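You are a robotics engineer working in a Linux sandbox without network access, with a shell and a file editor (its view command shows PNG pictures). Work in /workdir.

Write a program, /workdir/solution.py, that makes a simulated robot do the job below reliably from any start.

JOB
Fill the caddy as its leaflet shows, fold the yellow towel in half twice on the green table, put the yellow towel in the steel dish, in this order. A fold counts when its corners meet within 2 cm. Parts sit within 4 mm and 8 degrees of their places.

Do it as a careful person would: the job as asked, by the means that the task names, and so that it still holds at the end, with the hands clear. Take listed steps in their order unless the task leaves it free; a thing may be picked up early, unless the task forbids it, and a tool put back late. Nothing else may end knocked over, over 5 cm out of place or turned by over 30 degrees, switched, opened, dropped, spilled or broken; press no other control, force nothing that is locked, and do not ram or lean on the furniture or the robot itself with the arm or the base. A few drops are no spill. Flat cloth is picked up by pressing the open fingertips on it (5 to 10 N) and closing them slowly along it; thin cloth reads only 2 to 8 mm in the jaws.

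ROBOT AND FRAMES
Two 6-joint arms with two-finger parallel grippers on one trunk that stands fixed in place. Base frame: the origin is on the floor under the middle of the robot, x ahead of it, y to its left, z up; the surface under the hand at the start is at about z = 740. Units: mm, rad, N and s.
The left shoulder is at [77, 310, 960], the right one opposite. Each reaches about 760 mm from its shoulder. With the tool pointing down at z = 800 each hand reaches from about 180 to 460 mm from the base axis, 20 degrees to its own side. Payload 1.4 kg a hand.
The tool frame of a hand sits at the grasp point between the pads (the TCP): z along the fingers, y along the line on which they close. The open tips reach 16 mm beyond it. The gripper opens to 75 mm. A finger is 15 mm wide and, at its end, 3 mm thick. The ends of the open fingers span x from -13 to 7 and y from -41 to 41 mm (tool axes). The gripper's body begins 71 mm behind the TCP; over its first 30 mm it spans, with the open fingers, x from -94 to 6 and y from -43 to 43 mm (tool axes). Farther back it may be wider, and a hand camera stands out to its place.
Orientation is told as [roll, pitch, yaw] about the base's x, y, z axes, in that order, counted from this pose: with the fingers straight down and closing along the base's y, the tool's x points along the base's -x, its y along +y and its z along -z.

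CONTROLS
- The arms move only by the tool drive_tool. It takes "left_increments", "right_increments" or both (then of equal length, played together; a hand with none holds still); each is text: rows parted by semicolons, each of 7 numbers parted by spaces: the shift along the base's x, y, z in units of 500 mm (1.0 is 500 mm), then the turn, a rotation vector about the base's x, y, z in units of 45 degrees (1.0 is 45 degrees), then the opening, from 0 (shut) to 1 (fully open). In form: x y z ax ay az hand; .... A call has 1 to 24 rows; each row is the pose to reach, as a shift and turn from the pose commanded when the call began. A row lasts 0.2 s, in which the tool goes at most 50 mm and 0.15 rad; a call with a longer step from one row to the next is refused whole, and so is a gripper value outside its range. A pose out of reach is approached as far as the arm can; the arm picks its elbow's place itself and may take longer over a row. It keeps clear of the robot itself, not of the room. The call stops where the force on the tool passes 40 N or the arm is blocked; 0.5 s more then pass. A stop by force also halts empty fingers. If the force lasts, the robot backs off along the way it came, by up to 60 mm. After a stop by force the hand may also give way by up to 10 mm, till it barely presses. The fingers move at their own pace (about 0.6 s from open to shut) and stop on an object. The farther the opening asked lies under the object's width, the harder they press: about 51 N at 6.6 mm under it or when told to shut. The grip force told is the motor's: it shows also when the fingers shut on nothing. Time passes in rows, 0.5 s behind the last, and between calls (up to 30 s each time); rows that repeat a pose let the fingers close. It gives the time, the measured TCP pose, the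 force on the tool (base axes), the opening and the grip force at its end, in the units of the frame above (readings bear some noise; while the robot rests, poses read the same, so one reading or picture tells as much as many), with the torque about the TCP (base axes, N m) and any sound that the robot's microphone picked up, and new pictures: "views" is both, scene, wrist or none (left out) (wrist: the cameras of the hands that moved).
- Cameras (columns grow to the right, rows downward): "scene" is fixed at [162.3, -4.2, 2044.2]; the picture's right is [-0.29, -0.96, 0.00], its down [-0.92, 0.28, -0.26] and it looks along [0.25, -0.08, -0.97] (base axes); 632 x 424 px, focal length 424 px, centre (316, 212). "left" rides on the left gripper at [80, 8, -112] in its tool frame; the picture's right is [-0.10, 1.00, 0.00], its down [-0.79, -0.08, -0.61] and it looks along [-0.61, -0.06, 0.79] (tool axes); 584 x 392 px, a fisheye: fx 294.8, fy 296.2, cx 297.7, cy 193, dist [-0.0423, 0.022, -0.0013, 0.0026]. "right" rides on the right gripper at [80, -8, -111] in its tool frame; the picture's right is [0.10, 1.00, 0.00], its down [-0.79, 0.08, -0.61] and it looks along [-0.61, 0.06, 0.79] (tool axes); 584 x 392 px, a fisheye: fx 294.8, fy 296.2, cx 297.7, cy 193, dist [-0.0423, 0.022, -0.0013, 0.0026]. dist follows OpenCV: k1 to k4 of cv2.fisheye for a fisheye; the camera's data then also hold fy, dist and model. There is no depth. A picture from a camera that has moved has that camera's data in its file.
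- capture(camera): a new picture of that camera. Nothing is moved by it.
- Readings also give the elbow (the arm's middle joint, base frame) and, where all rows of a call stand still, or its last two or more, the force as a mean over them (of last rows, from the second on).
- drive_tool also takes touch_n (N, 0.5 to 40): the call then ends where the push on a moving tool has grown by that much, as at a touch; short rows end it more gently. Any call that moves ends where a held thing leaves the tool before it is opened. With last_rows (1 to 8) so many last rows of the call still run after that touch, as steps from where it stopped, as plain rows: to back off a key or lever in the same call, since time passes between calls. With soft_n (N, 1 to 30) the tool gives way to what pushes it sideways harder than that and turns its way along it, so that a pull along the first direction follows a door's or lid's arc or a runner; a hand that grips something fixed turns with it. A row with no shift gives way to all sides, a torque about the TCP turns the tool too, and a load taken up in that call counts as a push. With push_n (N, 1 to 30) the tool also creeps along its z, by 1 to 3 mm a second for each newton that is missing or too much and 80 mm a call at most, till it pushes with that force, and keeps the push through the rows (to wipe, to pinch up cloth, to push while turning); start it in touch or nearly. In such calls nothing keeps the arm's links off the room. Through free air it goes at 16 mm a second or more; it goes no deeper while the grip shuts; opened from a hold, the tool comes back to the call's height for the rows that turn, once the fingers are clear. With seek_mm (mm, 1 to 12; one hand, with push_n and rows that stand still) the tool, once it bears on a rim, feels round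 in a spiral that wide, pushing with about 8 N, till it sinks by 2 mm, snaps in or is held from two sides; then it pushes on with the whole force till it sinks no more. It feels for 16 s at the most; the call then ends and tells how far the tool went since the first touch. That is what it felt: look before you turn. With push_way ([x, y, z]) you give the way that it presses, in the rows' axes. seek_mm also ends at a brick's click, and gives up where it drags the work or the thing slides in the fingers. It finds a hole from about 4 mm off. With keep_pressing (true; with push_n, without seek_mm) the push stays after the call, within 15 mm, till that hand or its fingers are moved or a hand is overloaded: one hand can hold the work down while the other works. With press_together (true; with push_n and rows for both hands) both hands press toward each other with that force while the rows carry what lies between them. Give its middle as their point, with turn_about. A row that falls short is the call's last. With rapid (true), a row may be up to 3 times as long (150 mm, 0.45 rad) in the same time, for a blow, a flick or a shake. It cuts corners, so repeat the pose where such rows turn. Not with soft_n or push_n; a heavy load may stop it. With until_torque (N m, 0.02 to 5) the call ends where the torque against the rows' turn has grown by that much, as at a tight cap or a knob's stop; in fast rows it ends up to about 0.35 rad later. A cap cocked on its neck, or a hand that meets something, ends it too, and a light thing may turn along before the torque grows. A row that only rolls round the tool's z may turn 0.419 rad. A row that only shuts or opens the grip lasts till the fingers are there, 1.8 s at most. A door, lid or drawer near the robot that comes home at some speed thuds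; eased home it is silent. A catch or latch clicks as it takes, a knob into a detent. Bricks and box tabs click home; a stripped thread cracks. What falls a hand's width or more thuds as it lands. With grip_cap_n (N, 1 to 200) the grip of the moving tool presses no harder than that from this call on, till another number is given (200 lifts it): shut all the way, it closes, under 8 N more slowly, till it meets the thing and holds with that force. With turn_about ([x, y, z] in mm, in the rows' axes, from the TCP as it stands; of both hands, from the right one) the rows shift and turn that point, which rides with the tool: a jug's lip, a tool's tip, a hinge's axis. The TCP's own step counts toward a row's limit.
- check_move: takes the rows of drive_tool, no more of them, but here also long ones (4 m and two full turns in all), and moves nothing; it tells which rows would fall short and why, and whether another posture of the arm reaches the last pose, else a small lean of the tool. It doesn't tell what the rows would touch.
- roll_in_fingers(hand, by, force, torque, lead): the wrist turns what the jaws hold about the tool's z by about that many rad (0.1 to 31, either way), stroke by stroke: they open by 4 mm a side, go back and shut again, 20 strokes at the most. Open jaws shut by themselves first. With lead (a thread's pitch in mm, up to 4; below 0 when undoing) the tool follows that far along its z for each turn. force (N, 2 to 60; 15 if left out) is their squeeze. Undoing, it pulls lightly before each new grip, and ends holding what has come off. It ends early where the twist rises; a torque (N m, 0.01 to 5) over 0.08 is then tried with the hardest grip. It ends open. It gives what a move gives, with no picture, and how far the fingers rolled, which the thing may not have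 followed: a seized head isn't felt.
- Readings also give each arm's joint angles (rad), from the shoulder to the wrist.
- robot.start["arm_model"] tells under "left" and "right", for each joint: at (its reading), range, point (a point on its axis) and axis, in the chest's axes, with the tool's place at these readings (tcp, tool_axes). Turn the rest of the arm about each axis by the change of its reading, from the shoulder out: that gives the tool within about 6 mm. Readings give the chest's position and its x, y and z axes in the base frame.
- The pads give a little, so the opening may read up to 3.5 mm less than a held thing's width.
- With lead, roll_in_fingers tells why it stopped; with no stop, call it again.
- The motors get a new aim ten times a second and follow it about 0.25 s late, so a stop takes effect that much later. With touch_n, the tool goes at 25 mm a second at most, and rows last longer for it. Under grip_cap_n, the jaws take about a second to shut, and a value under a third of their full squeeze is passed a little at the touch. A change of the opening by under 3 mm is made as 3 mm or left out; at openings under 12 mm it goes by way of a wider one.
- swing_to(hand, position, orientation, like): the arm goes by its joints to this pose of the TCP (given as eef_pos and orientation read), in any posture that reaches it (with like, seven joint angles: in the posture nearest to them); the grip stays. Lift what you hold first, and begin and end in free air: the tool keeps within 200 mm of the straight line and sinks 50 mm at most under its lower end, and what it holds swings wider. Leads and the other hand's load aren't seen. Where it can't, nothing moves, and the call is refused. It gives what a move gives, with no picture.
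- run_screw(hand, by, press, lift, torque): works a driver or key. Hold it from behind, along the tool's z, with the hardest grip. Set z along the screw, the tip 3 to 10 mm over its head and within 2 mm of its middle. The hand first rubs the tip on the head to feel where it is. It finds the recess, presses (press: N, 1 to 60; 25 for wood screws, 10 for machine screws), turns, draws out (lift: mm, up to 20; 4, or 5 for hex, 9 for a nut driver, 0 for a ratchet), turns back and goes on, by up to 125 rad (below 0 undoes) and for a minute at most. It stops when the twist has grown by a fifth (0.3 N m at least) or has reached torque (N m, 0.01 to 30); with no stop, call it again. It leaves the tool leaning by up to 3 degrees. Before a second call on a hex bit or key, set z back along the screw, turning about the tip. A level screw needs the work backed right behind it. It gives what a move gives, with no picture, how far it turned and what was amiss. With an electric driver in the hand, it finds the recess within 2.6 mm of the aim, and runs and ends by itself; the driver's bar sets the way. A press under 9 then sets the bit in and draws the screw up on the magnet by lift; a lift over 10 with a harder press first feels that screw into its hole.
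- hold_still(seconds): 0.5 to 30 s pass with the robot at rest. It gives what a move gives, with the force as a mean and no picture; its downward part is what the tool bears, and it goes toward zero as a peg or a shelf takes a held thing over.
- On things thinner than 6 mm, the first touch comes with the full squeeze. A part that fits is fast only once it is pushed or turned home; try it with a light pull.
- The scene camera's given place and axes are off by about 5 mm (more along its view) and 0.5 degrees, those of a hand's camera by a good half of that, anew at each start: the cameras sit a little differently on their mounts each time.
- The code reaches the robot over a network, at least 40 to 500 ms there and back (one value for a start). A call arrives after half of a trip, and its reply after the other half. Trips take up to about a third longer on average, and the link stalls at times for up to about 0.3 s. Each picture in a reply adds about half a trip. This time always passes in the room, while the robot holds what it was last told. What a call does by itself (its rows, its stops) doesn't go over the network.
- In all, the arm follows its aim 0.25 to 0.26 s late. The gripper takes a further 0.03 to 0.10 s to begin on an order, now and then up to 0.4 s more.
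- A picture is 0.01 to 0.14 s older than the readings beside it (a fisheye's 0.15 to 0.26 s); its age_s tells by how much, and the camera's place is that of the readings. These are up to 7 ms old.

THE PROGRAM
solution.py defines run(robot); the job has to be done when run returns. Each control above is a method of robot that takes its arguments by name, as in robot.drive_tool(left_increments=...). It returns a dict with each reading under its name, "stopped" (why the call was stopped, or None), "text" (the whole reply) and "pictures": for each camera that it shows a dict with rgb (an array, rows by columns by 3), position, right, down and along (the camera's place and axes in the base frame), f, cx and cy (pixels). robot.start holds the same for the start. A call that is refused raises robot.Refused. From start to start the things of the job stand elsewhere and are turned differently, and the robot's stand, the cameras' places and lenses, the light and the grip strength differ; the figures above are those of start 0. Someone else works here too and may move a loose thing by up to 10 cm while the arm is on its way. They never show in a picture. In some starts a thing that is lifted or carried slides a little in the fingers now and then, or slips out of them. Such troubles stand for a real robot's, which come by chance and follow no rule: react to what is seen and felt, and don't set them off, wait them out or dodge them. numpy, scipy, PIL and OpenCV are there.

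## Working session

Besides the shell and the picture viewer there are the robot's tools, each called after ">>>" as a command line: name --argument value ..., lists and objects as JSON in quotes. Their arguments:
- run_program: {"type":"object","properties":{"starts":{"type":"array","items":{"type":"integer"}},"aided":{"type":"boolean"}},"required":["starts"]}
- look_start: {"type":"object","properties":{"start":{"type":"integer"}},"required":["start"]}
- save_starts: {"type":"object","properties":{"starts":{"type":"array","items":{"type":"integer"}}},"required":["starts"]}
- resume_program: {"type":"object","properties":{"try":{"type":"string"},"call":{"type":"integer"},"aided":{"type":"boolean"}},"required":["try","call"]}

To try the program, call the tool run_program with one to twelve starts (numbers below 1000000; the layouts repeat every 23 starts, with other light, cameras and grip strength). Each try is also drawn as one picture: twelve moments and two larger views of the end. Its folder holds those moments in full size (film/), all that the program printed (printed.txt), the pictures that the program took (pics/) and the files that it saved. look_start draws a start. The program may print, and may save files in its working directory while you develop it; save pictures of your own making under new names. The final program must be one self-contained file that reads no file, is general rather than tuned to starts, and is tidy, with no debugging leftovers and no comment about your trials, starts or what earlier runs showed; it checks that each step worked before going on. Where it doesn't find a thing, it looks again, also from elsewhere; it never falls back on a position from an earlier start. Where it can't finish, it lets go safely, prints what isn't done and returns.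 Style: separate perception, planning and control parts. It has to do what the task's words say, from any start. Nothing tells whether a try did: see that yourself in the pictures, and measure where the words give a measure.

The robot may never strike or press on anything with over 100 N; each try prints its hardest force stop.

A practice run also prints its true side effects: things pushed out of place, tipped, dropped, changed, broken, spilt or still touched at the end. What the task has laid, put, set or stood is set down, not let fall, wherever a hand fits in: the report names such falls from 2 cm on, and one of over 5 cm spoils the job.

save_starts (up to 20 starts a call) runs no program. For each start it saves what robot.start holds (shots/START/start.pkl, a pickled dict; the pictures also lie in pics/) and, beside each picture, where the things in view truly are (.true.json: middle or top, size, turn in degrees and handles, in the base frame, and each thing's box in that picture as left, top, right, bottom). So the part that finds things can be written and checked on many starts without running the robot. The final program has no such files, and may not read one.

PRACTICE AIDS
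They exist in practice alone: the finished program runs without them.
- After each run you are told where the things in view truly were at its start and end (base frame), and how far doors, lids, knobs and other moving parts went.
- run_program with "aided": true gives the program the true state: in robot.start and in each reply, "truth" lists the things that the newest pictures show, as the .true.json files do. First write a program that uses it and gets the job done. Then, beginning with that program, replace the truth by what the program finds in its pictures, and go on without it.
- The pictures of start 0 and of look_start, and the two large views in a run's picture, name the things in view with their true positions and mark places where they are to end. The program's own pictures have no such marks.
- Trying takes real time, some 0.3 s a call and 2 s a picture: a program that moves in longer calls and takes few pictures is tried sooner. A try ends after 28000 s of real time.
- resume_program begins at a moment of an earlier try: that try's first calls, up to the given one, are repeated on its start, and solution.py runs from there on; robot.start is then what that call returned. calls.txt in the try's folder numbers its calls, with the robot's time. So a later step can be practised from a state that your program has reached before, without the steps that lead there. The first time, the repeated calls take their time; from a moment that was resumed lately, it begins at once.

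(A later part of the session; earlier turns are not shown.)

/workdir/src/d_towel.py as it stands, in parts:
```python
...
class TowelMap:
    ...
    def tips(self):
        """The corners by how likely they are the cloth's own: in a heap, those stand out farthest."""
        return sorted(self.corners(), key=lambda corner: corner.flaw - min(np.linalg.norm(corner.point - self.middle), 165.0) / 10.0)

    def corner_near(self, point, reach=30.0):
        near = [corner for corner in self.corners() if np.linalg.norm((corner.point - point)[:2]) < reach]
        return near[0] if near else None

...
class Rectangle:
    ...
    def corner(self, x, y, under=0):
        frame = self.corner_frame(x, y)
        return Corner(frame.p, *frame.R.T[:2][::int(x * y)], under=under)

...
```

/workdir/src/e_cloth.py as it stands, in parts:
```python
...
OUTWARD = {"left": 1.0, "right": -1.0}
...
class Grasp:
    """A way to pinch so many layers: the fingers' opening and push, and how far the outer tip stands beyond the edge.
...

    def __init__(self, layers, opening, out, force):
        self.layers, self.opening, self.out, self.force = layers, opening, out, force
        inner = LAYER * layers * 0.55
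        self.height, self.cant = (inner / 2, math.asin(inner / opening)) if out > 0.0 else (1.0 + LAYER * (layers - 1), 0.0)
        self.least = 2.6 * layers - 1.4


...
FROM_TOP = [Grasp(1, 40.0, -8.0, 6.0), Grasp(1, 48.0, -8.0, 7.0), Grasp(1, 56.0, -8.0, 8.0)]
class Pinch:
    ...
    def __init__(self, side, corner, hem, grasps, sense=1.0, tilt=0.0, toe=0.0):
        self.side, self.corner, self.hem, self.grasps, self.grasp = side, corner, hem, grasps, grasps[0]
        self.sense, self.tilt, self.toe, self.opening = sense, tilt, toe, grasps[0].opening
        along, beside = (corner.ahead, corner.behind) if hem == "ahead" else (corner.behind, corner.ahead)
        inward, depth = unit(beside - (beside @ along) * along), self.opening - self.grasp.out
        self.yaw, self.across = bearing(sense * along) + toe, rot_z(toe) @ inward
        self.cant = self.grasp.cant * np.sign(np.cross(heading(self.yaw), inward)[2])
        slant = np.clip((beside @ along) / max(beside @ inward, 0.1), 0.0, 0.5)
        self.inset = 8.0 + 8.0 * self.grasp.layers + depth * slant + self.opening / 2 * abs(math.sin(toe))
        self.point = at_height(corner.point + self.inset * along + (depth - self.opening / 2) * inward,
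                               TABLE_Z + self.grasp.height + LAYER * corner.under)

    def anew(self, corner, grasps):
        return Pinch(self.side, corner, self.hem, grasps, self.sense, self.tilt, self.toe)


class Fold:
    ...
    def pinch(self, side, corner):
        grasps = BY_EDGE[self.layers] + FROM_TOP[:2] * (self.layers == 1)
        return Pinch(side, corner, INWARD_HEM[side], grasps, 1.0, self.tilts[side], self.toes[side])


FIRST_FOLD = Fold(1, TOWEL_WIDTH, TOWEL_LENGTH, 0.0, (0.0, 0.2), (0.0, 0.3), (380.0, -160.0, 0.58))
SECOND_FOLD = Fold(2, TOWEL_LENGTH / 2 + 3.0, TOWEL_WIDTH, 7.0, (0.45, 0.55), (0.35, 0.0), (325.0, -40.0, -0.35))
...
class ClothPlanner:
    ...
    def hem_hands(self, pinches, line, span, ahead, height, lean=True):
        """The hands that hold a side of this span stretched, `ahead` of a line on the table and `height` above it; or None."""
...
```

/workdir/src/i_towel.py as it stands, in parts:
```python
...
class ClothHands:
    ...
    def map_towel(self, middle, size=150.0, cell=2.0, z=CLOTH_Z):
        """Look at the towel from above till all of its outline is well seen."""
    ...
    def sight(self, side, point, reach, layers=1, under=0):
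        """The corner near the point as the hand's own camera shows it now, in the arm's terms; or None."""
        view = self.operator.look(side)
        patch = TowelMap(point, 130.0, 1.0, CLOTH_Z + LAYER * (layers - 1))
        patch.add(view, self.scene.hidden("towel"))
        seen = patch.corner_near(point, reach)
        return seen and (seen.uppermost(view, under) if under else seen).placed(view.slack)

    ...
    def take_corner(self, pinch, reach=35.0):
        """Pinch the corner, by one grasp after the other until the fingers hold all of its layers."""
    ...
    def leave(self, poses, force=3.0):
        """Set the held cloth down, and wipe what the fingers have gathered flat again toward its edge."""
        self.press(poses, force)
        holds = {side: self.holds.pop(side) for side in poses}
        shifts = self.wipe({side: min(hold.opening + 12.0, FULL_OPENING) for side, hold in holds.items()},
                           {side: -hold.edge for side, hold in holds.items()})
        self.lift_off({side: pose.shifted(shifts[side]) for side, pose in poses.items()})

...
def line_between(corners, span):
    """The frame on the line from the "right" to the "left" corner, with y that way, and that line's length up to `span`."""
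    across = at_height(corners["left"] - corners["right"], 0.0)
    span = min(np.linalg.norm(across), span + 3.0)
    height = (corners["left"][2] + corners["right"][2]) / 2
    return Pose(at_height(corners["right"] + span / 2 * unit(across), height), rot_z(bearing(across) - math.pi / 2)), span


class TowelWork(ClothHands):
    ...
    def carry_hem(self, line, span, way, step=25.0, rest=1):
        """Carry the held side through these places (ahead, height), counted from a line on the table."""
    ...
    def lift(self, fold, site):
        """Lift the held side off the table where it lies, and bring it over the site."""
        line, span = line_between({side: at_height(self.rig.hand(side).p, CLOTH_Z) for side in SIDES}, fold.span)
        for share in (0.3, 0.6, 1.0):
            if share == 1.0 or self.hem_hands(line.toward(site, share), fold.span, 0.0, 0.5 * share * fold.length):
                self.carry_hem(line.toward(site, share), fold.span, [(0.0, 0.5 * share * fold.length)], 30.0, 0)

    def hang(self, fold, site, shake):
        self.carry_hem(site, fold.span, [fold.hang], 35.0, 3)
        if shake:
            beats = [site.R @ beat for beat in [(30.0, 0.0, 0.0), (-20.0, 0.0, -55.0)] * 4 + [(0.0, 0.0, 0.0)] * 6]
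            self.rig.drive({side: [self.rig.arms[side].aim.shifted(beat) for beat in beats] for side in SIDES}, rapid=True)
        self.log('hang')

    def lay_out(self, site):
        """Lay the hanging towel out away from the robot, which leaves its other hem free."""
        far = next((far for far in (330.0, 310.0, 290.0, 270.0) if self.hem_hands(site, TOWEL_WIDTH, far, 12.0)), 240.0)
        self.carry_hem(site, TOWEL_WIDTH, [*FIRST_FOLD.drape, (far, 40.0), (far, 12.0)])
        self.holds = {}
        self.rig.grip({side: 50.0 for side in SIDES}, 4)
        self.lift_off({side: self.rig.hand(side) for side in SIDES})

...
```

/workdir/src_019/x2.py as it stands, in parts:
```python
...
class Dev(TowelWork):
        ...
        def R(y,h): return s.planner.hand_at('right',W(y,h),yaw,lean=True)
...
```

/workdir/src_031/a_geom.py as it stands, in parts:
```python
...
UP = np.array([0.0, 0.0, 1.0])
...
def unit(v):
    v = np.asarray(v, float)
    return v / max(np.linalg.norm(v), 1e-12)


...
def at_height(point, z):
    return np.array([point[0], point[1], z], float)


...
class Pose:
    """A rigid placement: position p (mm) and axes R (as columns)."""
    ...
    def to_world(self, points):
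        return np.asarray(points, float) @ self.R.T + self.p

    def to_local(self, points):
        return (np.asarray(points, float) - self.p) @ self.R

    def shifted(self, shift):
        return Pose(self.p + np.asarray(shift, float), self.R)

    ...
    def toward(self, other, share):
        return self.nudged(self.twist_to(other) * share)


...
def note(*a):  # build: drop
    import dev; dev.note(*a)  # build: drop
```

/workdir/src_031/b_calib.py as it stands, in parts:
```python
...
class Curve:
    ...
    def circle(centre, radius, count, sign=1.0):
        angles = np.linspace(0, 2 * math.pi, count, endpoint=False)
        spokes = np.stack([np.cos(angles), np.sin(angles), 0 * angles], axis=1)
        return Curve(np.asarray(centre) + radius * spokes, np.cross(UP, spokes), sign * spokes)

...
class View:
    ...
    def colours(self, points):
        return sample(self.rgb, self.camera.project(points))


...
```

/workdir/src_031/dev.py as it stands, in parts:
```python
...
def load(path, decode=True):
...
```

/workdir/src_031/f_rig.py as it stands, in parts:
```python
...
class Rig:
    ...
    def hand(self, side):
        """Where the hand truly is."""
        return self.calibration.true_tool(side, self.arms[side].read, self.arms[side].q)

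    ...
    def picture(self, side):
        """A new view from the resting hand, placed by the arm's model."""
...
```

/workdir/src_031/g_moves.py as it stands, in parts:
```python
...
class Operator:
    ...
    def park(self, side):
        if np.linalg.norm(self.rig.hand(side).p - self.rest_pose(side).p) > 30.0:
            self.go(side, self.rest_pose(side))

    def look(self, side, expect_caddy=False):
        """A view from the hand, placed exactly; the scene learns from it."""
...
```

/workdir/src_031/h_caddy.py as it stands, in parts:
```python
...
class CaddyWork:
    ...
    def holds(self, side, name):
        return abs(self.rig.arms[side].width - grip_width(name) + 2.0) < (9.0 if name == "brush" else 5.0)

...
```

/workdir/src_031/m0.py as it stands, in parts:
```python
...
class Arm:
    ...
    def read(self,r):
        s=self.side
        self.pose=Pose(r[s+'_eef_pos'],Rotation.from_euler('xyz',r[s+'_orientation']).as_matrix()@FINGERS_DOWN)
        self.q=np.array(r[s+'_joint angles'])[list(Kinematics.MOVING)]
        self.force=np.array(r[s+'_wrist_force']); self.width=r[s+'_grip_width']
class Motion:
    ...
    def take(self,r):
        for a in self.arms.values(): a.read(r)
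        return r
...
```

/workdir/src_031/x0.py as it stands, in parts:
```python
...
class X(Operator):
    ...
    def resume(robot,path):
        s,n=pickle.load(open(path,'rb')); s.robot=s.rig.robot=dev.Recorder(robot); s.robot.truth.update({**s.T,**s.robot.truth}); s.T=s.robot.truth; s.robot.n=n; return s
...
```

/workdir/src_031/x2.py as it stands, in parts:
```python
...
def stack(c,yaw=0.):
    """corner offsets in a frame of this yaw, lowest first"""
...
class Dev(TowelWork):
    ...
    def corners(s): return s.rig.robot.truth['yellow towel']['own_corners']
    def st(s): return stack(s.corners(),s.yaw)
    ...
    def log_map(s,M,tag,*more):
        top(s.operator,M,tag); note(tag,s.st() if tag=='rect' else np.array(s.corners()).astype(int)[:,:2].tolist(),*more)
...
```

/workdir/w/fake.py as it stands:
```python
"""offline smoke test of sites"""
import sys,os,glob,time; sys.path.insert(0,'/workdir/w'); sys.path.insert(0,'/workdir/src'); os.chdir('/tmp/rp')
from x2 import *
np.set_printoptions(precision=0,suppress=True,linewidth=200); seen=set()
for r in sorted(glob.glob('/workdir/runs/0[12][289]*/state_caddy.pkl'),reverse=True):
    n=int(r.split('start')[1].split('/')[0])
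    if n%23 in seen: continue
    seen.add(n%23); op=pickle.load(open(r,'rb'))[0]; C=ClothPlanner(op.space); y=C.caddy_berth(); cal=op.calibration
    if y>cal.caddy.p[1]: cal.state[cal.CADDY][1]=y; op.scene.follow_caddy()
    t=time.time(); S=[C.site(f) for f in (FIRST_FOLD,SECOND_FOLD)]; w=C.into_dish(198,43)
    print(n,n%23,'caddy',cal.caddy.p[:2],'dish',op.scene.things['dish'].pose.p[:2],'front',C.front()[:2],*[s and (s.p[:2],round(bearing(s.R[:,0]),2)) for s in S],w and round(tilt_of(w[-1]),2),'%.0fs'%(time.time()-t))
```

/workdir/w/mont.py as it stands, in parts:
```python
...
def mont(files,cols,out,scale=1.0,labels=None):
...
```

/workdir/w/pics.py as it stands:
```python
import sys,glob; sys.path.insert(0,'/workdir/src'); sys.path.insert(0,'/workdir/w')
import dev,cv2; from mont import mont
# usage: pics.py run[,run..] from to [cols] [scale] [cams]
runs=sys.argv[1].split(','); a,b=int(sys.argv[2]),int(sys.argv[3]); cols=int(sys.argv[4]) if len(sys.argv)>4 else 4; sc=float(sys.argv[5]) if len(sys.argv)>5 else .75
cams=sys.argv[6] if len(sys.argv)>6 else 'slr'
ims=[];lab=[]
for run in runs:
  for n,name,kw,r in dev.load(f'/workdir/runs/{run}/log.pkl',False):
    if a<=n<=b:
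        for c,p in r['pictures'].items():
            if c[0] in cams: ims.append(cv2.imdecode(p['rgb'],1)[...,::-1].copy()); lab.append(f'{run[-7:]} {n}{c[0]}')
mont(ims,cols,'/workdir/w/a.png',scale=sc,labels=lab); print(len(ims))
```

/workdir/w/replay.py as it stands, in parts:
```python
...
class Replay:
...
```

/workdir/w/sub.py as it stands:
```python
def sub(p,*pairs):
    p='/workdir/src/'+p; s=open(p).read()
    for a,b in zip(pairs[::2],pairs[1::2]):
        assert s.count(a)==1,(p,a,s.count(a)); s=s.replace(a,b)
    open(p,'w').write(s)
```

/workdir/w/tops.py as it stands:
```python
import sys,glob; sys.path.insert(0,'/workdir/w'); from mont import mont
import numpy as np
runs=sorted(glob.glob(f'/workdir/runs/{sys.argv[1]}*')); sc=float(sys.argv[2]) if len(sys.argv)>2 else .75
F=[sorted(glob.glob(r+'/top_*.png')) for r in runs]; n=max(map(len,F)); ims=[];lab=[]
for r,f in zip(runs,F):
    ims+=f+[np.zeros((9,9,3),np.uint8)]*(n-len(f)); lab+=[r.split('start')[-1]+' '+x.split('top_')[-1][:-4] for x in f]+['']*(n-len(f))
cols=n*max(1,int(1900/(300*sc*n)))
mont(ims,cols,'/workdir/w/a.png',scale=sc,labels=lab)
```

View /workdir/w/a.png

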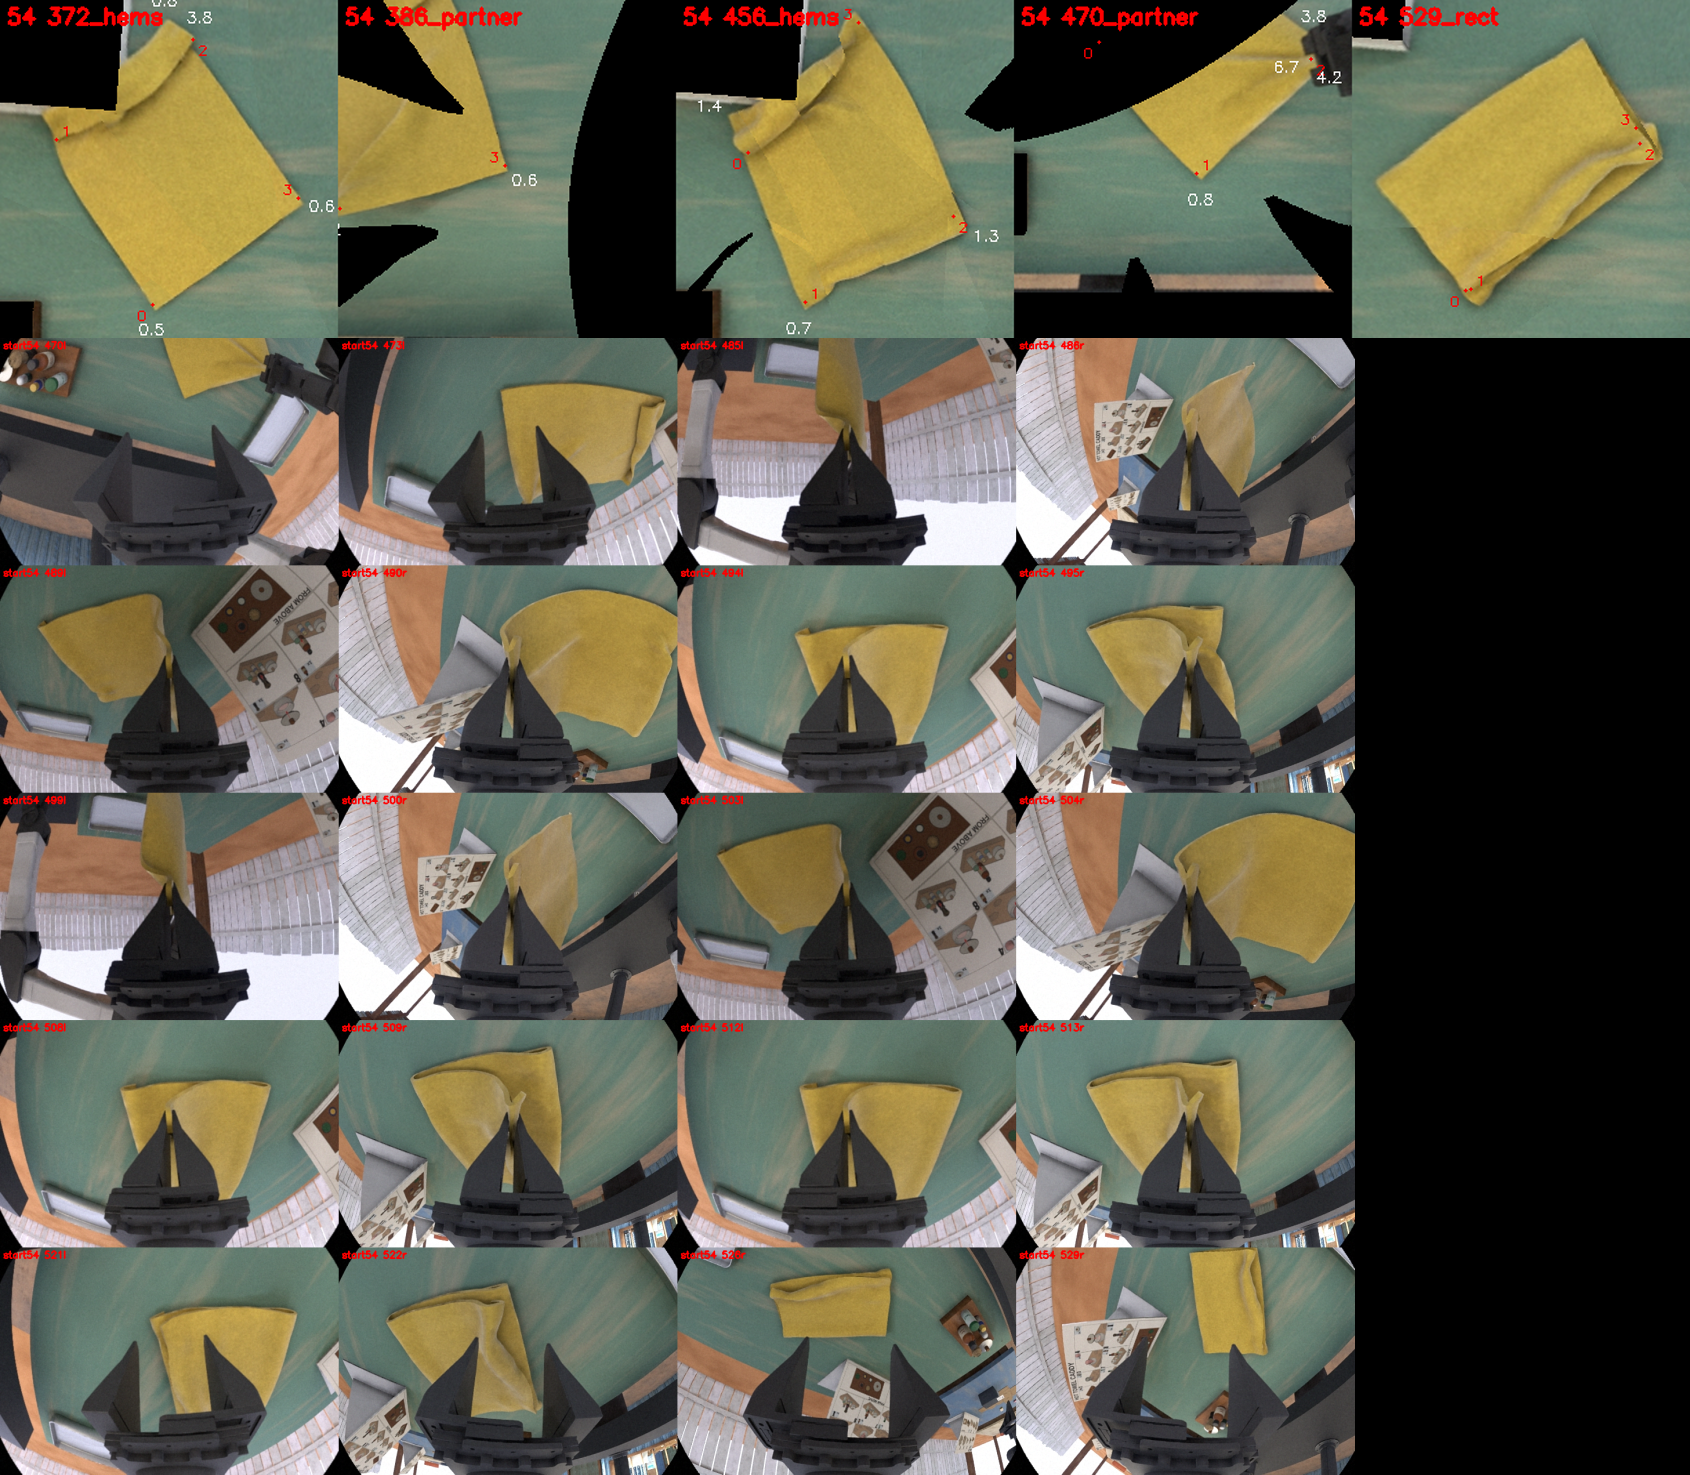

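```bash
cd /workdir; for r in runs/019_* runs/022_*; do echo "$r $(grep -h '^f1\|^f2\|fold' $r/printed.txt | head -4 | cut -c1-110 | tr '\n' '|')"; done | cut -c1-330
```

```text
runs/019_start34 
runs/019_start35 f1 207 293 -3 e10 [  7. -15.   7.] e23 [22. -7.  4.] max 282.0 call 302|f2 206 149 -3 e10 [ 12. -15.  -9.] e23 [21. -7.  4.] max 22.0 call 328|
runs/019_start36 f1 202 292 3 e10 [-51. -17.  -5.] e23 [-12.   8.  -5.] max 274.0 call 324|f2 218 143 0 e10 [-52. -17.  -6.] e23 [-10.  12.   0.] max 55.0 call 350|
runs/019_start37 
runs/019_start38 
runs/019_start39 
runs/019_start40 f1 211 291 -5 e10 [  9. -12.  10.] e23 [21.  1.  6.] max 279.0 call 244|f2 189 278 -7 e10 [   6. -119.    7.] e23 [ 40. 110.   5.] max 275.0 call 267|
runs/019_start41 
runs/019_start42 
runs/019_start43 
runs/019_start44 f1 203 292 0 e10 [24.  0. 11.] e23 [ 9. -1. 10.] max 272.0 call 217|f2 242 172 -4 e10 [10. -8.  0.] e23 [ 52. -24.  19.] max 65.0 call 247|
runs/019_start45 f1 203 295 -1 e10 [  6. -10.   9.] e23 [16. -5.  6.] max 278.0 call 374|f2 200 157 1 e10 [24. -6. 10.] e23 [ 26. -32.   4.] max 96.0 call 397|
runs/022_start46 no fold|
runs/022_start47 no fold|
runs/022_start48 f1 pairs [311,92,743][14,-9,8] [311,-182,743][19,-4,5]|f1b pairs [289,90,743][11,-6,9] [305,-184,743][14,-4,5]|f2 four [304,-174,743] [14,-4,5] [16,-20,8] [-3,59,24] max 81|f2b four [304,-174,743] [14,-4,5] [16,-20,8] [-3,59,24] max 81|
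runs/022_start49 f1 pairs [354,35,743][0,-36,7] [321,-238,747][17,-11,1]|f1b pairs [352,36,743][-6,-28,6] [331,-248,747][-11,10,0]|f2 four [320,-229,747] [12,-10,1] [4,-18,2] [16,-3,20] max 19|f2b four [320,-229,747] [12,-10,1] [4,-18,2] [16,-3,20] max 19|
runs/022_start50 f1 pairs [343,74,743][-1,-11,7] [314,-198,743][22,-13,4]|f1b pairs [344,75,743][-2,-11,8] [302,-194,743][19,-15,2]|f2 four [303,-187,744] [18,-15,1] [0,-9,4] [5,-3,24] max 23|f2b four [302,-188,744] [19,-15,2] [0,-8,4] [3,-4,23] max 24|
runs/022_start51 no fold|
runs/022_start52 no fold|
runs/022_start53 no fold|
runs/022_start54 f1 pairs [337,91,743][10,-5,7] [322,-181,743][21,-6,5]|f1b pairs [317,89,743][6,-3,7] [312,-184,743][15,-5,6]|f2 four [329,-202,743] [-19,31,0] [-4,26,5] [-12,80,21] max 81|f2b four [329,-202,743] [-19,31,0] [-4,26,5] [-12,80,21] max 81|
runs/022_start55 f1 pairs [372,89,743][-4,-17,8] [325,-181,743][16,-14,4]|f1b pairs [370,87,743][-19,-19,4] [320,-180,743][11,-13,4]|f2 four [321,-174,743] [9,-12,4] [14,-4,13] [23,58,35] max 71|f2b four [321,-174,743] [9,-12,4] [14,-4,13] [23,58,35] max 71|
runs/022_start56 no fold|
runs/022_start57 no fold|
```

```bash
cd /workdir
cat > src/x3.py <<'E'
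from x2 import *
def setup(robot):
    op,F,_=resume(robot,'/workdir/runs/022_start54/state_f1b.pkl'); T=Dev(op); op.park('left')
    c=F.corner(-1,-1,1); T.take_corner(FIRST_FOLD.pinch('right',c).anew(c,[Grasp(1,38.,-8.,3.),*FROM_TOP]),50.)
    c=F.corner(-1,1,1); T.take_corner(FIRST_FOLD.pinch('left',c).anew(c,[Grasp(1,36.,-10.,1.),Grasp(1,36.,-10.,2.),*FROM_TOP]),50.)
    site=T.planner.site(FIRST_FOLD); T.lift(FIRST_FOLD,site); T.hang(FIRST_FOLD,site,False); T.lay_out(site); T.scene.things['towel'].middle=site.to_world((170,0,0))
    return T,site
E
PYTHONPATH=w python - <<'E'
from sub import sub
sub('i_towel.py','''        far = next((far for far in (330.0, 310.0, 290.0, 270.0) if self.hem_hands(site, TOWEL_WIDTH, far, 12.0)), 240.0)
        self.carry_hem(site, TOWEL_WIDTH, [*FIRST_FOLD.drape, (far, 40.0), (far, 12.0)])
''','''        far = next((far for far in (350.0, 330.0, 310.0, 290.0) if self.hem_hands(site, TOWEL_WIDTH, far, 8.0)), 270.0)
        way = [(far - 390.0 + ahead, height) for ahead, height in (FIRST_FOLD.hang, *FIRST_FOLD.drape)]
        self.carry_hem(site, TOWEL_WIDTH, [*way, (far - 30.0, 40.0), (far, 8.0)])
''')
sub('e_cloth.py','self.inset = 8.0 + 8.0 * self.grasp.layers +','self.inset = self.grasp.inset +','def __init__(self, layers, opening, out, force):','def __init__(self, layers, opening, out, force, inset=None):',
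'        self.least = 2.6','        self.inset = inset or 8.0 + 8.0 * layers\n        self.least = 2.6')
E
cat > solution.py <<'E'
import sys; sys.path.insert(0,'/workdir/src')
from x3 import *
def run(robot):
    T,site=setup(robot); M=T.map_towel(site.to_world((170,0,0))); rig=T.rig
    C={s:M.corner_near(site.to_world((-10,OUTWARD[s]*139,0)),90.) for s in SIDES}; T.log_map(M,'hems')
    for opening,inset,dz,force in ((40,16,3.3,7),(40,24,3.3,7),(40,32,3.3,7),(36,20,5,6),(44,20,5,6),(40,24,6,6),(40,10,3.3,7)):
        g=Grasp(1,opening,10.,force,inset); g.height,g.cant=dz/2,math.asin(dz/opening); out={}
        for s in SIDES[::-1]:
            T.take_corner(FIRST_FOLD.pinch(s,C[s]).anew(C[s],[g]),60.); C[s]=T.holds[s].pinch.corner
        Q={s:np.array([-OUTWARD[s]*site.R[:,1],site.R[:,0],UP]) for s in SIDES}
        def rel(s,t):
            c=np.array(T.corners()); return (Q[s]@(c[np.argmin(np.linalg.norm(c-t,axis=1))]-t)).round().astype(int).tolist()
        line,span=line_between({s:at_height(rig.hand(s).p,CLOTH_Z) for s in SIDES},278.); line=line.toward(site.shifted(10*site.R[:,0]),.7)
        T.carry_hem(line,285.,[(30.,90.)]); [rig.picture(s) for s in SIDES]; tips={s:rig.hand(s).to_world(19*UP) for s in SIDES}
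        for s in SIDES: out[s]=[rig.arms[s].width,rel(s,tips[s])]
        gap=np.linalg.norm(tips['left']-tips['right'])
        H=T.hem_hands(line,285.,0.,1.,False); T.carry_hem(line,285.,[(10.,25.)]); T.leave(H,2.); [rig.picture(s) for s in SIDES]
        for s in SIDES: out[s].append(rel(s,H[s].to_world(19*UP))); C[s]=T.sight(s,line.to_world((-20,OUTWARD[s]*139,0)),60.) or C[s]
        note('TRIAL',opening,inset,dz,force,'gap',round(gap),out)
E
```

```text
(no output)
```

>>> resume_program --try "022_start54" --call 333 --aided true

```text
start 54: the program crashed; ended at 710 s after 83 calls; force stops 0; side effects: face towel is still touched; picture: runs/034_start54/film.png
truly, at the start (base frame, mm): wooden caddy middle [250.0, 231.0, 752.0], turned -95.0 degrees; lather bowl middle [384.0, 204.0, 761.0], turned -94.0 degrees; lather brush middle [252.0, 383.0, 785.0], turned -72.0 degrees; wax stick middle [560.0, 437.0, 768.0], turned -12.0 degrees; aftershave flask middle [431.0, 91.0, 785.0], turned -108.0 degrees; talc shaker middle [447.0, 218.0, 777.0], turned -97.0 degrees; beard oil middle [537.0, 152.0, 772.0], turned -37.0 degrees; soap cake middle [513.0, 29.0, 753.0], turned 155.0 degrees; bowl lid middle [487.0, 307.0, 753.0], turned 87.0 degrees; yellow towel middle [402.0, -67.0, 758.0], its own corners [[403.0, 20.0, 743.0], [307.0, -121.0, 749.0], [417.0, -231.0, 743.0], [489.0, -41.0, 743.0]], 35% lying open; green table top [510.0, -100.0, 740.0], turned -90.0 degrees; steel dish top [345.0, -485.0, 744.0], turned -90.0 degrees; caddy leaflet middle [725.0, 228.0, 873.0], turned -95.0 degrees; steel dish middle [345.0, -485.0, 755.0], turned -90.0 degrees
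truly, at the end (base frame, mm): wooden caddy middle [280.0, 257.0, 752.0], turned -90.0 degrees; lather bowl middle [267.0, 324.0, 768.0], turned -72.0 degrees; lather brush middle [301.0, 261.0, 792.0], turned -166.0 degrees; wax stick middle [251.0, 262.0, 775.0], turned -70.0 degrees; aftershave flask middle [299.0, 214.0, 792.0], turned -115.0 degrees; talc shaker middle [265.0, 170.0, 784.0], turned -118.0 degrees; beard oil middle [247.0, 217.0, 779.0], turned -90.0 degrees; bowl lid middle [268.0, 323.0, 796.0], turned 91.0 degrees; yellow towel middle [531.0, -61.0, 746.0], its own corners [[297.0, -69.0, 744.0], [549.0, 106.0, 749.0], [719.0, -100.0, 761.0], [464.0, -266.0, 775.0]], 84% lying open; green table top [510.0, -100.0, 740.0], turned -90.0 degrees; steel dish middle [345.0, -485.0, 755.0], turned -90.0 degrees
Traceback (most recent call last):
  File "solution.py", line 9, in run
    T.take_corner(FIRST_FOLD.pinch(s,C[s]).anew(C[s],[g]),60.); C[s]=T.holds[s].pinch.corner
    ~~~~~~~~~~~~~^^^^^^^^^^^^^^^^^^^^^^^^^^^^^^^^^^^^^^^^^^^^^
  File "/workdir/src/i_towel.py", line 98, in take_corner
    self.hover(side, pose, grasp.opening)
    ~~~~~~~~~~^^^^^^^^^^^^^^^^^^^^^^^^^^^
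  File "/workdir/src/i_towel.py", line 55, in hover
    raise Trouble(f"the {side} hand cannot get at the towel")
g_moves.Trouble: the left hand cannot get at the towel
```

```bash
cd /workdir; cat runs/034_start54/dbg.txt | cut -c1-250 | sed 's/array//g' | tail -12; cd /tmp/rp; python /workdir/w/tops.py 034_start54 1.1; cp /workdir/w/a.png /tmp/rp/t1.png; python /workdir/w/pics.py 034_start54 372 420 4 0.58 lr; cat > /workdir/w/vs.py <<'E'
import cv2,numpy as np
a=cv2.imread('/tmp/rp/t1.png');b=cv2.imread('/workdir/w/a.png');w=max(a.shape[1],b.shape[1]);p=lambda m:np.pad(m,((0,0),(0,w-m.shape[1]),(0,0)));cv2.imwrite('/workdir/w/a.png',np.vstack([p(a),p(b)]))
E
python /workdir/w/vs.py
```

```text
340 pinch right 38.0 3.0 tilt 11.4 width 3.7
343 sight left (([  3.1, -16.3,  -0. ]), 0.0)
349 pinch left 36.0 1.0 tilt 0.0 width 2.1
356 hang pairs [269,-74,780][13,-5,335] [428,-296,790][-10,4,343]  tips [ 414. -274. 1138.] [ 289.  -76. 1146.]
374 hems [[295, -47], [557, 110], [730, -91], [462, -270]]
377 sight right (([-1.7,  3.5,  0.4]), 0.5)
383 pinch right 40 7 tilt 12.32 width 2.2
386 sight left (([  6.3, -11.9,  -0.2]), 0.3)
392 pinch left 40 7 tilt 4.71 width 2.9
408 TRIAL 40 16 3.3 7 gap 234 {'left': [2.9, [-12, 7, 12], [-8, -17, -1]], 'right': [2.2, [-20, 2, 13], [-22, -10, 1]]}
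411 sight right (([ 0.9, -1.5,  0.5]), 0.5)
416 pinch right 40 7 tilt 12.32 width 2.6
10
```

View /workdir/w/a.png

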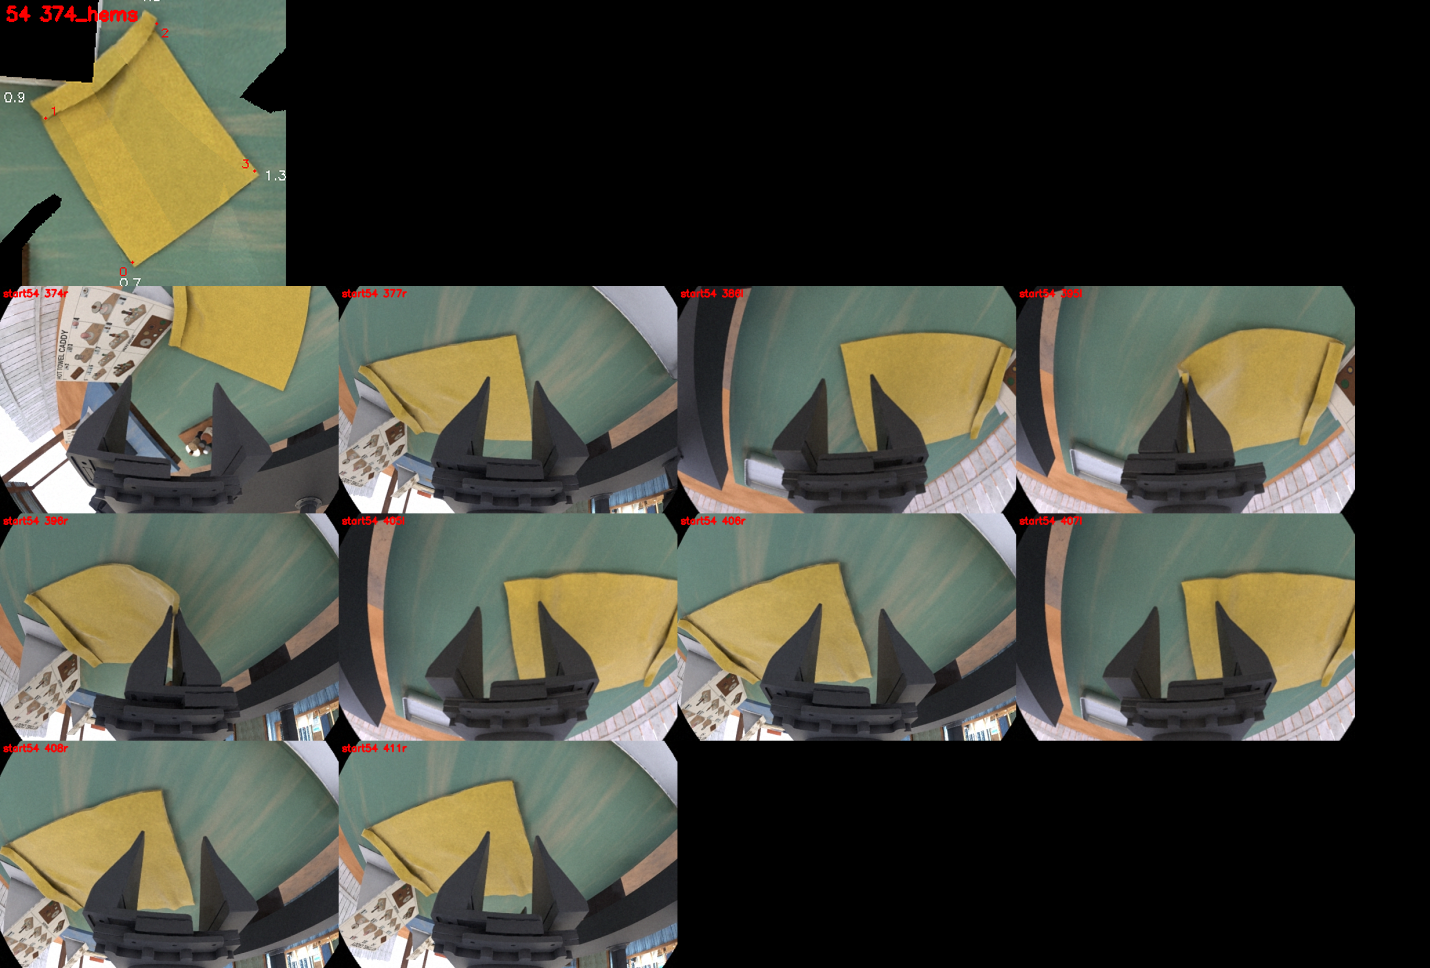

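```bash
cd /workdir; PYTHONPATH=w python - <<'E'
from sub import sub
sub('e_cloth.py','0.0, (0.0, 0.2), (0.0, 0.3)','0.0, (0.15, 0.3), (0.0, 0.3)')
s=open('/workdir/solution.py').read()
s=s.replace("((40,16,3.3,7),(40,24,3.3,7),(40,32,3.3,7),(36,20,5,6),(44,20,5,6),(40,24,6,6),(40,10,3.3,7))","((44,16,3.3,7),(44,16,3.3,7),(44,22,3.3,7),(44,16,6,6),(48,16,3.3,8),(48,22,6,6),(40,16,3.3,7),(44,10,3.3,7))")
open('/workdir/solution.py','w').write(s)
E
cd /tmp/rp; python /workdir/w/fake.py 2>&1 | cut -c50-170 | tail -20 | sort | uniq -c | grep -c None
```

```text
0
```

>>> resume_program --try "022_start54" --call 333 --aided true

```text
start 54: the program ran to its end; ended at 1017 s after 322 calls; force stops 0; side effects: none; picture: runs/035_start54/film.png
truly, at the start (base frame, mm): wooden caddy middle [250.0, 231.0, 752.0], turned -95.0 degrees; lather bowl middle [384.0, 204.0, 761.0], turned -94.0 degrees; lather brush middle [252.0, 383.0, 785.0], turned -72.0 degrees; wax stick middle [560.0, 437.0, 768.0], turned -12.0 degrees; aftershave flask middle [431.0, 91.0, 785.0], turned -108.0 degrees; talc shaker middle [447.0, 218.0, 777.0], turned -97.0 degrees; beard oil middle [537.0, 152.0, 772.0], turned -37.0 degrees; soap cake middle [513.0, 29.0, 753.0], turned 155.0 degrees; bowl lid middle [487.0, 307.0, 753.0], turned 87.0 degrees; yellow towel middle [402.0, -67.0, 758.0], its own corners [[403.0, 20.0, 743.0], [307.0, -121.0, 749.0], [417.0, -231.0, 743.0], [489.0, -41.0, 743.0]], 35% lying open; green table top [510.0, -100.0, 740.0], turned -90.0 degrees; steel dish top [345.0, -485.0, 744.0], turned -90.0 degrees; caddy leaflet middle [725.0, 228.0, 873.0], turned -95.0 degrees; steel dish middle [345.0, -485.0, 755.0], turned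 -90.0 degrees
truly, at the end (base frame, mm): wooden caddy middle [280.0, 257.0, 752.0], turned -90.0 degrees; lather bowl middle [267.0, 324.0, 768.0], turned -72.0 degrees; lather brush middle [301.0, 261.0, 792.0], turned -166.0 degrees; wax stick middle [251.0, 262.0, 775.0], turned -70.0 degrees; aftershave flask middle [299.0, 214.0, 792.0], turned -115.0 degrees; talc shaker middle [265.0, 170.0, 784.0], turned -118.0 degrees; beard oil middle [247.0, 217.0, 779.0], turned -90.0 degrees; bowl lid middle [268.0, 323.0, 796.0], turned 91.0 degrees; yellow towel middle [463.0, -109.0, 746.0], its own corners [[333.0, -16.0, 755.0], [537.0, 94.0, 745.0], [681.0, -143.0, 747.0], [507.0, -225.0, 757.0]], 77% lying open; green table top [510.0, -100.0, 740.0], turned -90.0 degrees; steel dish middle [345.0, -485.0, 755.0], turned -90.0 degrees
```

```bash
cd /workdir; grep TRIAL runs/035_start54/dbg.txt | cut -c1-250; cd /tmp/rp; python - <<'E'
import sys; sys.path.insert(0,'/workdir/src'); sys.path.insert(0,'/workdir/w')
import dev,cv2; from mont import mont
ims=[];lab=[]
for n,name,kw,r in dev.load('/workdir/runs/035_start54/log.pkl',False):
    for c,p in r['pictures'].items():
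        if n>385 and c=='left': ims.append(cv2.imdecode(p['rgb'],1)[60:260,200:480,::-1].copy()); lab.append(f'{n}{c[0]}')
mont(ims,8,'/workdir/w/a.png',scale=.7,labels=lab); print(len(ims))
E
```

```text
422 TRIAL 44 16 3.3 7 gap 237 {'left': [3.5, [-11, 7, 5], [-11, -28, 3]], 'right': [2.4, [-20, 2, 15], [-15, -45, 1]]}
456 TRIAL 44 16 3.3 7 gap 237 {'left': [3.8, [-15, 6, 4], [-15, 3, 6]], 'right': [2.6, [-18, 2, 19], [-8, -16, 13]]}
490 TRIAL 44 22 3.3 7 gap 222 {'left': [5.0, [-14, 22, -12], [-17, 32, 4]], 'right': [6.1, [-19, 26, -12], [-24, 26, 5]]}
523 TRIAL 44 16 6 6 gap 240 {'left': [6.1, [-13, 24, -6], [-14, 34, 7]], 'right': [6.1, [-17, 26, -25], [-16, 35, 12]]}
555 TRIAL 48 16 3.3 8 gap 234 {'left': [6.7, [-18, 23, -12], [-17, 39, 10]], 'right': [6.6, [-20, 31, -21], [-15, 42, 14]]}
588 TRIAL 48 22 6 6 gap 222 {'left': [6.1, [-24, 25, -39], [-22, 56, 10]], 'right': [6.2, [-26, 38, -40], [-20, 57, 13]]}
622 TRIAL 40 16 3.3 7 gap 236 {'left': [6.1, [-22, 28, -53], [-20, 44, 11]], 'right': [4.5, [-8, 31, -46], [-2, 62, 11]]}
655 TRIAL 44 10 3.3 7 gap 246 {'left': [6.2, [-16, 32, -39], [-16, 39, 10]], 'right': [5.8, [-13, 43, -56], [0, 68, 11]]}
32
```

View /workdir/w/a.png

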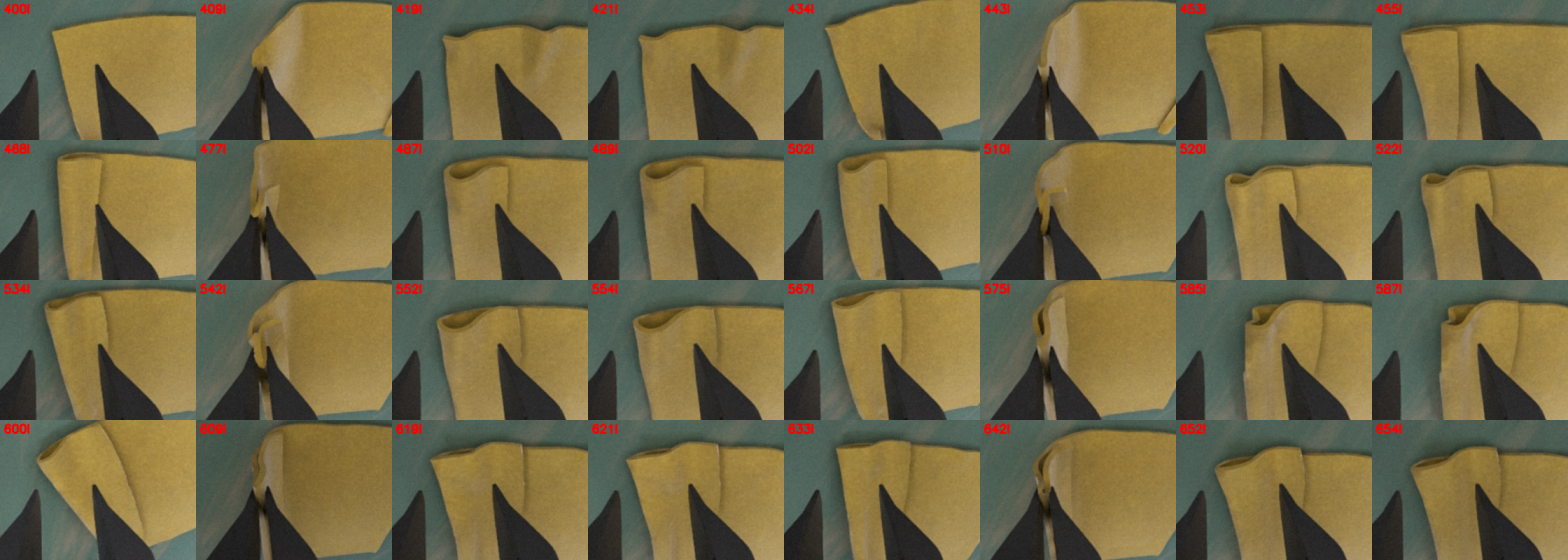

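```bash
cd /workdir
cat > w/ds.py <<'E'
import sys; sys.path.insert(0,'/workdir/w'); from replay import *
os.makedirs('/tmp/rp',exist_ok=True); os.chdir('/tmp/rp'); open('dbg.txt','w')
from x2 import *; import glob
out=pickle.load(open('/workdir/w/pairs.pkl','rb')) if os.path.exists('/workdir/w/pairs.pkl') else []
for run in sorted(sum((glob.glob('/workdir/runs/'+p) for p in sys.argv[1:]),[])):
    name=run.split('/')[-1]; st=glob.glob(run+'/state_caddy.pkl') or ['/workdir/runs/022_start54/state_f1b.pkl']*('start54' in run)
    if not st or any(o['run']==name for o in out): continue
    op=pickle.load(open(st[0],'rb'))[0]; R=Replay(name,0); op.rig.robot=R
    for k,l in R.L.items():
        T={t['name']:t for t in l[3].get('truth') or []}
        if l[1]!='capture' or 'yellow towel' not in T or k<100 or l[2]['camera']=='scene': continue
        c=np.array(T['yellow towel']['own_corners'],float); side=l[2]['camera']
        if c[:,2].max()>775: continue
        j=max([i for i in R.L if i<k and R.L[i][1]!='capture']); op.rig.take(R.L[j][3]); op.rig.at_rest=True; R.n=k-1; H=op.rig.hand(side)
        if op.rig.arms[side].width<20: continue
        for a,b in ((0,1),(3,2)):
            if np.linalg.norm((c[a]-c[b])[:2])<45 and np.linalg.norm(c[a]-H.to_world(19*UP))<130 and H.p[2]>785:
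                v=op.look(side); o=[i for i in range(4) if i not in (a,b)]
                out.append(dict(run=name,call=k,view=v,pair=c[[a,b]],other=c[o],centre=np.array(T['yellow towel']['centre'],float),hand=H)); break
    print(name,len(out))
pickle.dump(out,open('/workdir/w/pairs.pkl','wb'))
E
cd /tmp/rp; python /workdir/w/ds.py '022_start4[89]' '022_start5[045]' '02[68]*' '03[01]*'; ls -la /workdir/w/pairs.pkl; grep -n "class View" -A75 /workdir/src/b_calib.py | grep -n "def \|self\.[a-z_]* =" 
```

```text
022_start48 3
022_start49 8
022_start50 11
022_start54 15
022_start55 18
026_start54 25
028_start54 32
030_start54 37
031_start54 43
-rw-r--r-- 1 agent agent 265873658 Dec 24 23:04 /workdir/w/pairs.pkl
4:179-    def __init__(self, side, picture, tool_read, q, width):
5:180-        self.side, self.tool_read, self.q, self.width = side, tool_read, q, width
6:181-        self.camera = Camera(picture)
7:182-        self.whole = balanced(picture["rgb"])
8:183-        self.rgb = self.whole
9:184-        self.tool = tool_read
10:185-        self.slack = Pose(np.zeros(3), np.eye(3))
12:187-    def mask_hand(self, mount):
13:188-        self.rgb = self.whole.copy()
16:191-    def colours(self, points):
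20:195-def measure_mount(views, nominal):
33:208-        def residuals(twist):
52:227-    def __init__(self, low, high, cell, frame=None):
53:228-        self.low, self.cell = np.array(low, float), float(cell)
54:229-        self.frame = frame or Pose(np.zeros(3), np.eye(3))
55:230-        self.shape = tuple(int(n) + 1 for n in (np.array(high, float) - self.low) / cell)
57:232-    def points(self, z):
61:236-    def place(self, cells, z):
67:242-    def cells(self, points):
70:245-    def lookup(self, values, points, outside=0.0):
75:250-def caddy_outline(empty):
```

```bash
cd /workdir; sed -n 160,194p src/b_calib.py; grep -n "def is_towel" -A8 src/*.py; grep -n "def is_table" -A8 src/*.py; cat > w/p1.py <<'E'
import sys; sys.path.insert(0,'/workdir/w'); sys.path.insert(0,'/workdir/src')
from x2 import *; from mont import mont
D=pickle.load(open('/workdir/w/pairs.pkl','rb')); ims=[];lab=[]
def frame(d):
    p=d['pair'][np.argmin(d['pair'][:,2])]; o=d['other'][np.argmin(d['other'][:,2])]; y=unit(at_height(o-p,0)); x=np.cross(y,UP); x*=np.sign(x@(d['centre']-p))
    return Pose(at_height(p,749),np.array([x,y,UP]).T)
if __name__=='__main__':
  for i,d in enumerate(D):
    F=frame(d); g=np.arange(-40,70,.6); P=F.to_world(np.stack(np.meshgrid(g,g,[0.],indexing='ij'),-1)[:,:,0].reshape(-1,3)).reshape(len(g),len(g),3)
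    im=np.nan_to_num(d['view'].colours(P)).clip(0,255).astype(np.uint8)[...,::-1].copy()
    for q in F.to_local(d['pair']): cv2.circle(im,(int((q[1]+40)/.6),int((q[0]+40)/.6)),2,(0,0,255) if q[2]>-4 else (255,0,0),-1)
    e=F.to_local(d['view'].camera.pose.p); cv2.line(im,(160,160),(int(160+e[1]/8),int(160+e[0]/8)),(255,255,255),1)
    ims.append(im); lab.append(f"{i} {d['run'][1:3]}_{d['run'][-2:]} {d['call']}")
  mont(ims,9,'/workdir/w/a.png',scale=1,labels=lab)
E
cd /tmp/rp; python /workdir/w/p1.py
```

```text
    """Pixels that the hand itself covers, or that lie outside the lens; `camera` is in the tool frame."""
    mask = np.zeros((camera.height, camera.width), np.uint8)
    solids = [[(x, y, z) for x in (-94, -40, 7) for y in np.linspace(-50, 50, 7) for z in (-70, -90, -140)],
              [(x, y, z) for x in (-40, 7) for y in np.linspace(-48, 48, 7) for z in (-56, -70)]]
    for sign in (1.0, -1.0):
        for levels in ((16.0, 8.0, 0.0, -10.0), (-10.0, -25.0, -42.0, -56.0, -68.0)):
            solids.append([(x, sign * (width / 2 + t), z) for z in levels
                           for x, t in ((7.5, 0.0), (7.5, finger_thickness(z)), (finger_far_edge(z), 0.0))])
    for solid in solids:
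        pixels = np.round(camera.project(np.array(solid, float))).astype(np.int32)
        cv2.fillConvexPoly(mask, cv2.convexHull(pixels), 1)
    rows, columns = np.ogrid[:camera.height, :camera.width]
    outside = np.hypot(columns - camera.centre[0], rows - camera.centre[1]) > LENS_RADIUS
    return (cv2.dilate(mask, np.ones((5, 5), np.uint8)) > 0) | outside


class View:
    """A hand camera's picture (NaN where the hand hides the scene) and where it was taken from."""

    def __init__(self, side, picture, tool_read, q, width):
        self.side, self.tool_read, self.q, self.width = side, tool_read, q, width
        self.camera = Camera(picture)
        self.whole = balanced(picture["rgb"])
        self.rgb = self.whole
        self.tool = tool_read
        self.slack = Pose(np.zeros(3), np.eye(3))

    def mask_hand(self, mount):
        self.rgb = self.whole.copy()
        self.rgb[hand_shadow(self.camera.at(mount), self.width)] = np.nan

    def colours(self, points):
        return sample(self.rgb, self.camera.project(points))


src/c_things.py:41:def is_towel(rgb):
src/c_things.py-42-    r, g, b = rgb[..., 0], rgb[..., 1], rgb[..., 2]
src/c_things.py-43-    return (g > 1.6 * b) & (g > 0.74 * r) & (g < 1.04 * r) & (r > 25)
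src/c_things.py-44-
src/c_things.py-45-
src/c_things.py-46-def line_of_sight(eye, points):
src/c_things.py-47-    """Unit rays from the eye to the points, and their lengths."""
src/c_things.py-48-    rays = np.asarray(points, float) - eye
src/c_things.py-49-    lengths = np.linalg.norm(rays, axis=-1)
src/b_calib.py:42:def is_table(rgb):
src/b_calib.py-43-    r, g, b = rgb[..., 0], rgb[..., 1], rgb[..., 2]
src/b_calib.py-44-    return (g > 1.09 * r) & (g > 1.02 * b) & (g < 1.55 * r) & (g < 1.42 * b) & (g > 45)
src/b_calib.py-45-
src/b_calib.py-46-
src/b_calib.py-47-def is_wood(rgb):
src/b_calib.py-48-    r, g, b = rgb[..., 0], rgb[..., 1], rgb[..., 2]
src/b_calib.py-49-    return (r > 1.17 * g) & (r > 1.35 * b) & (r > 95)
src/b_calib.py-50-
```

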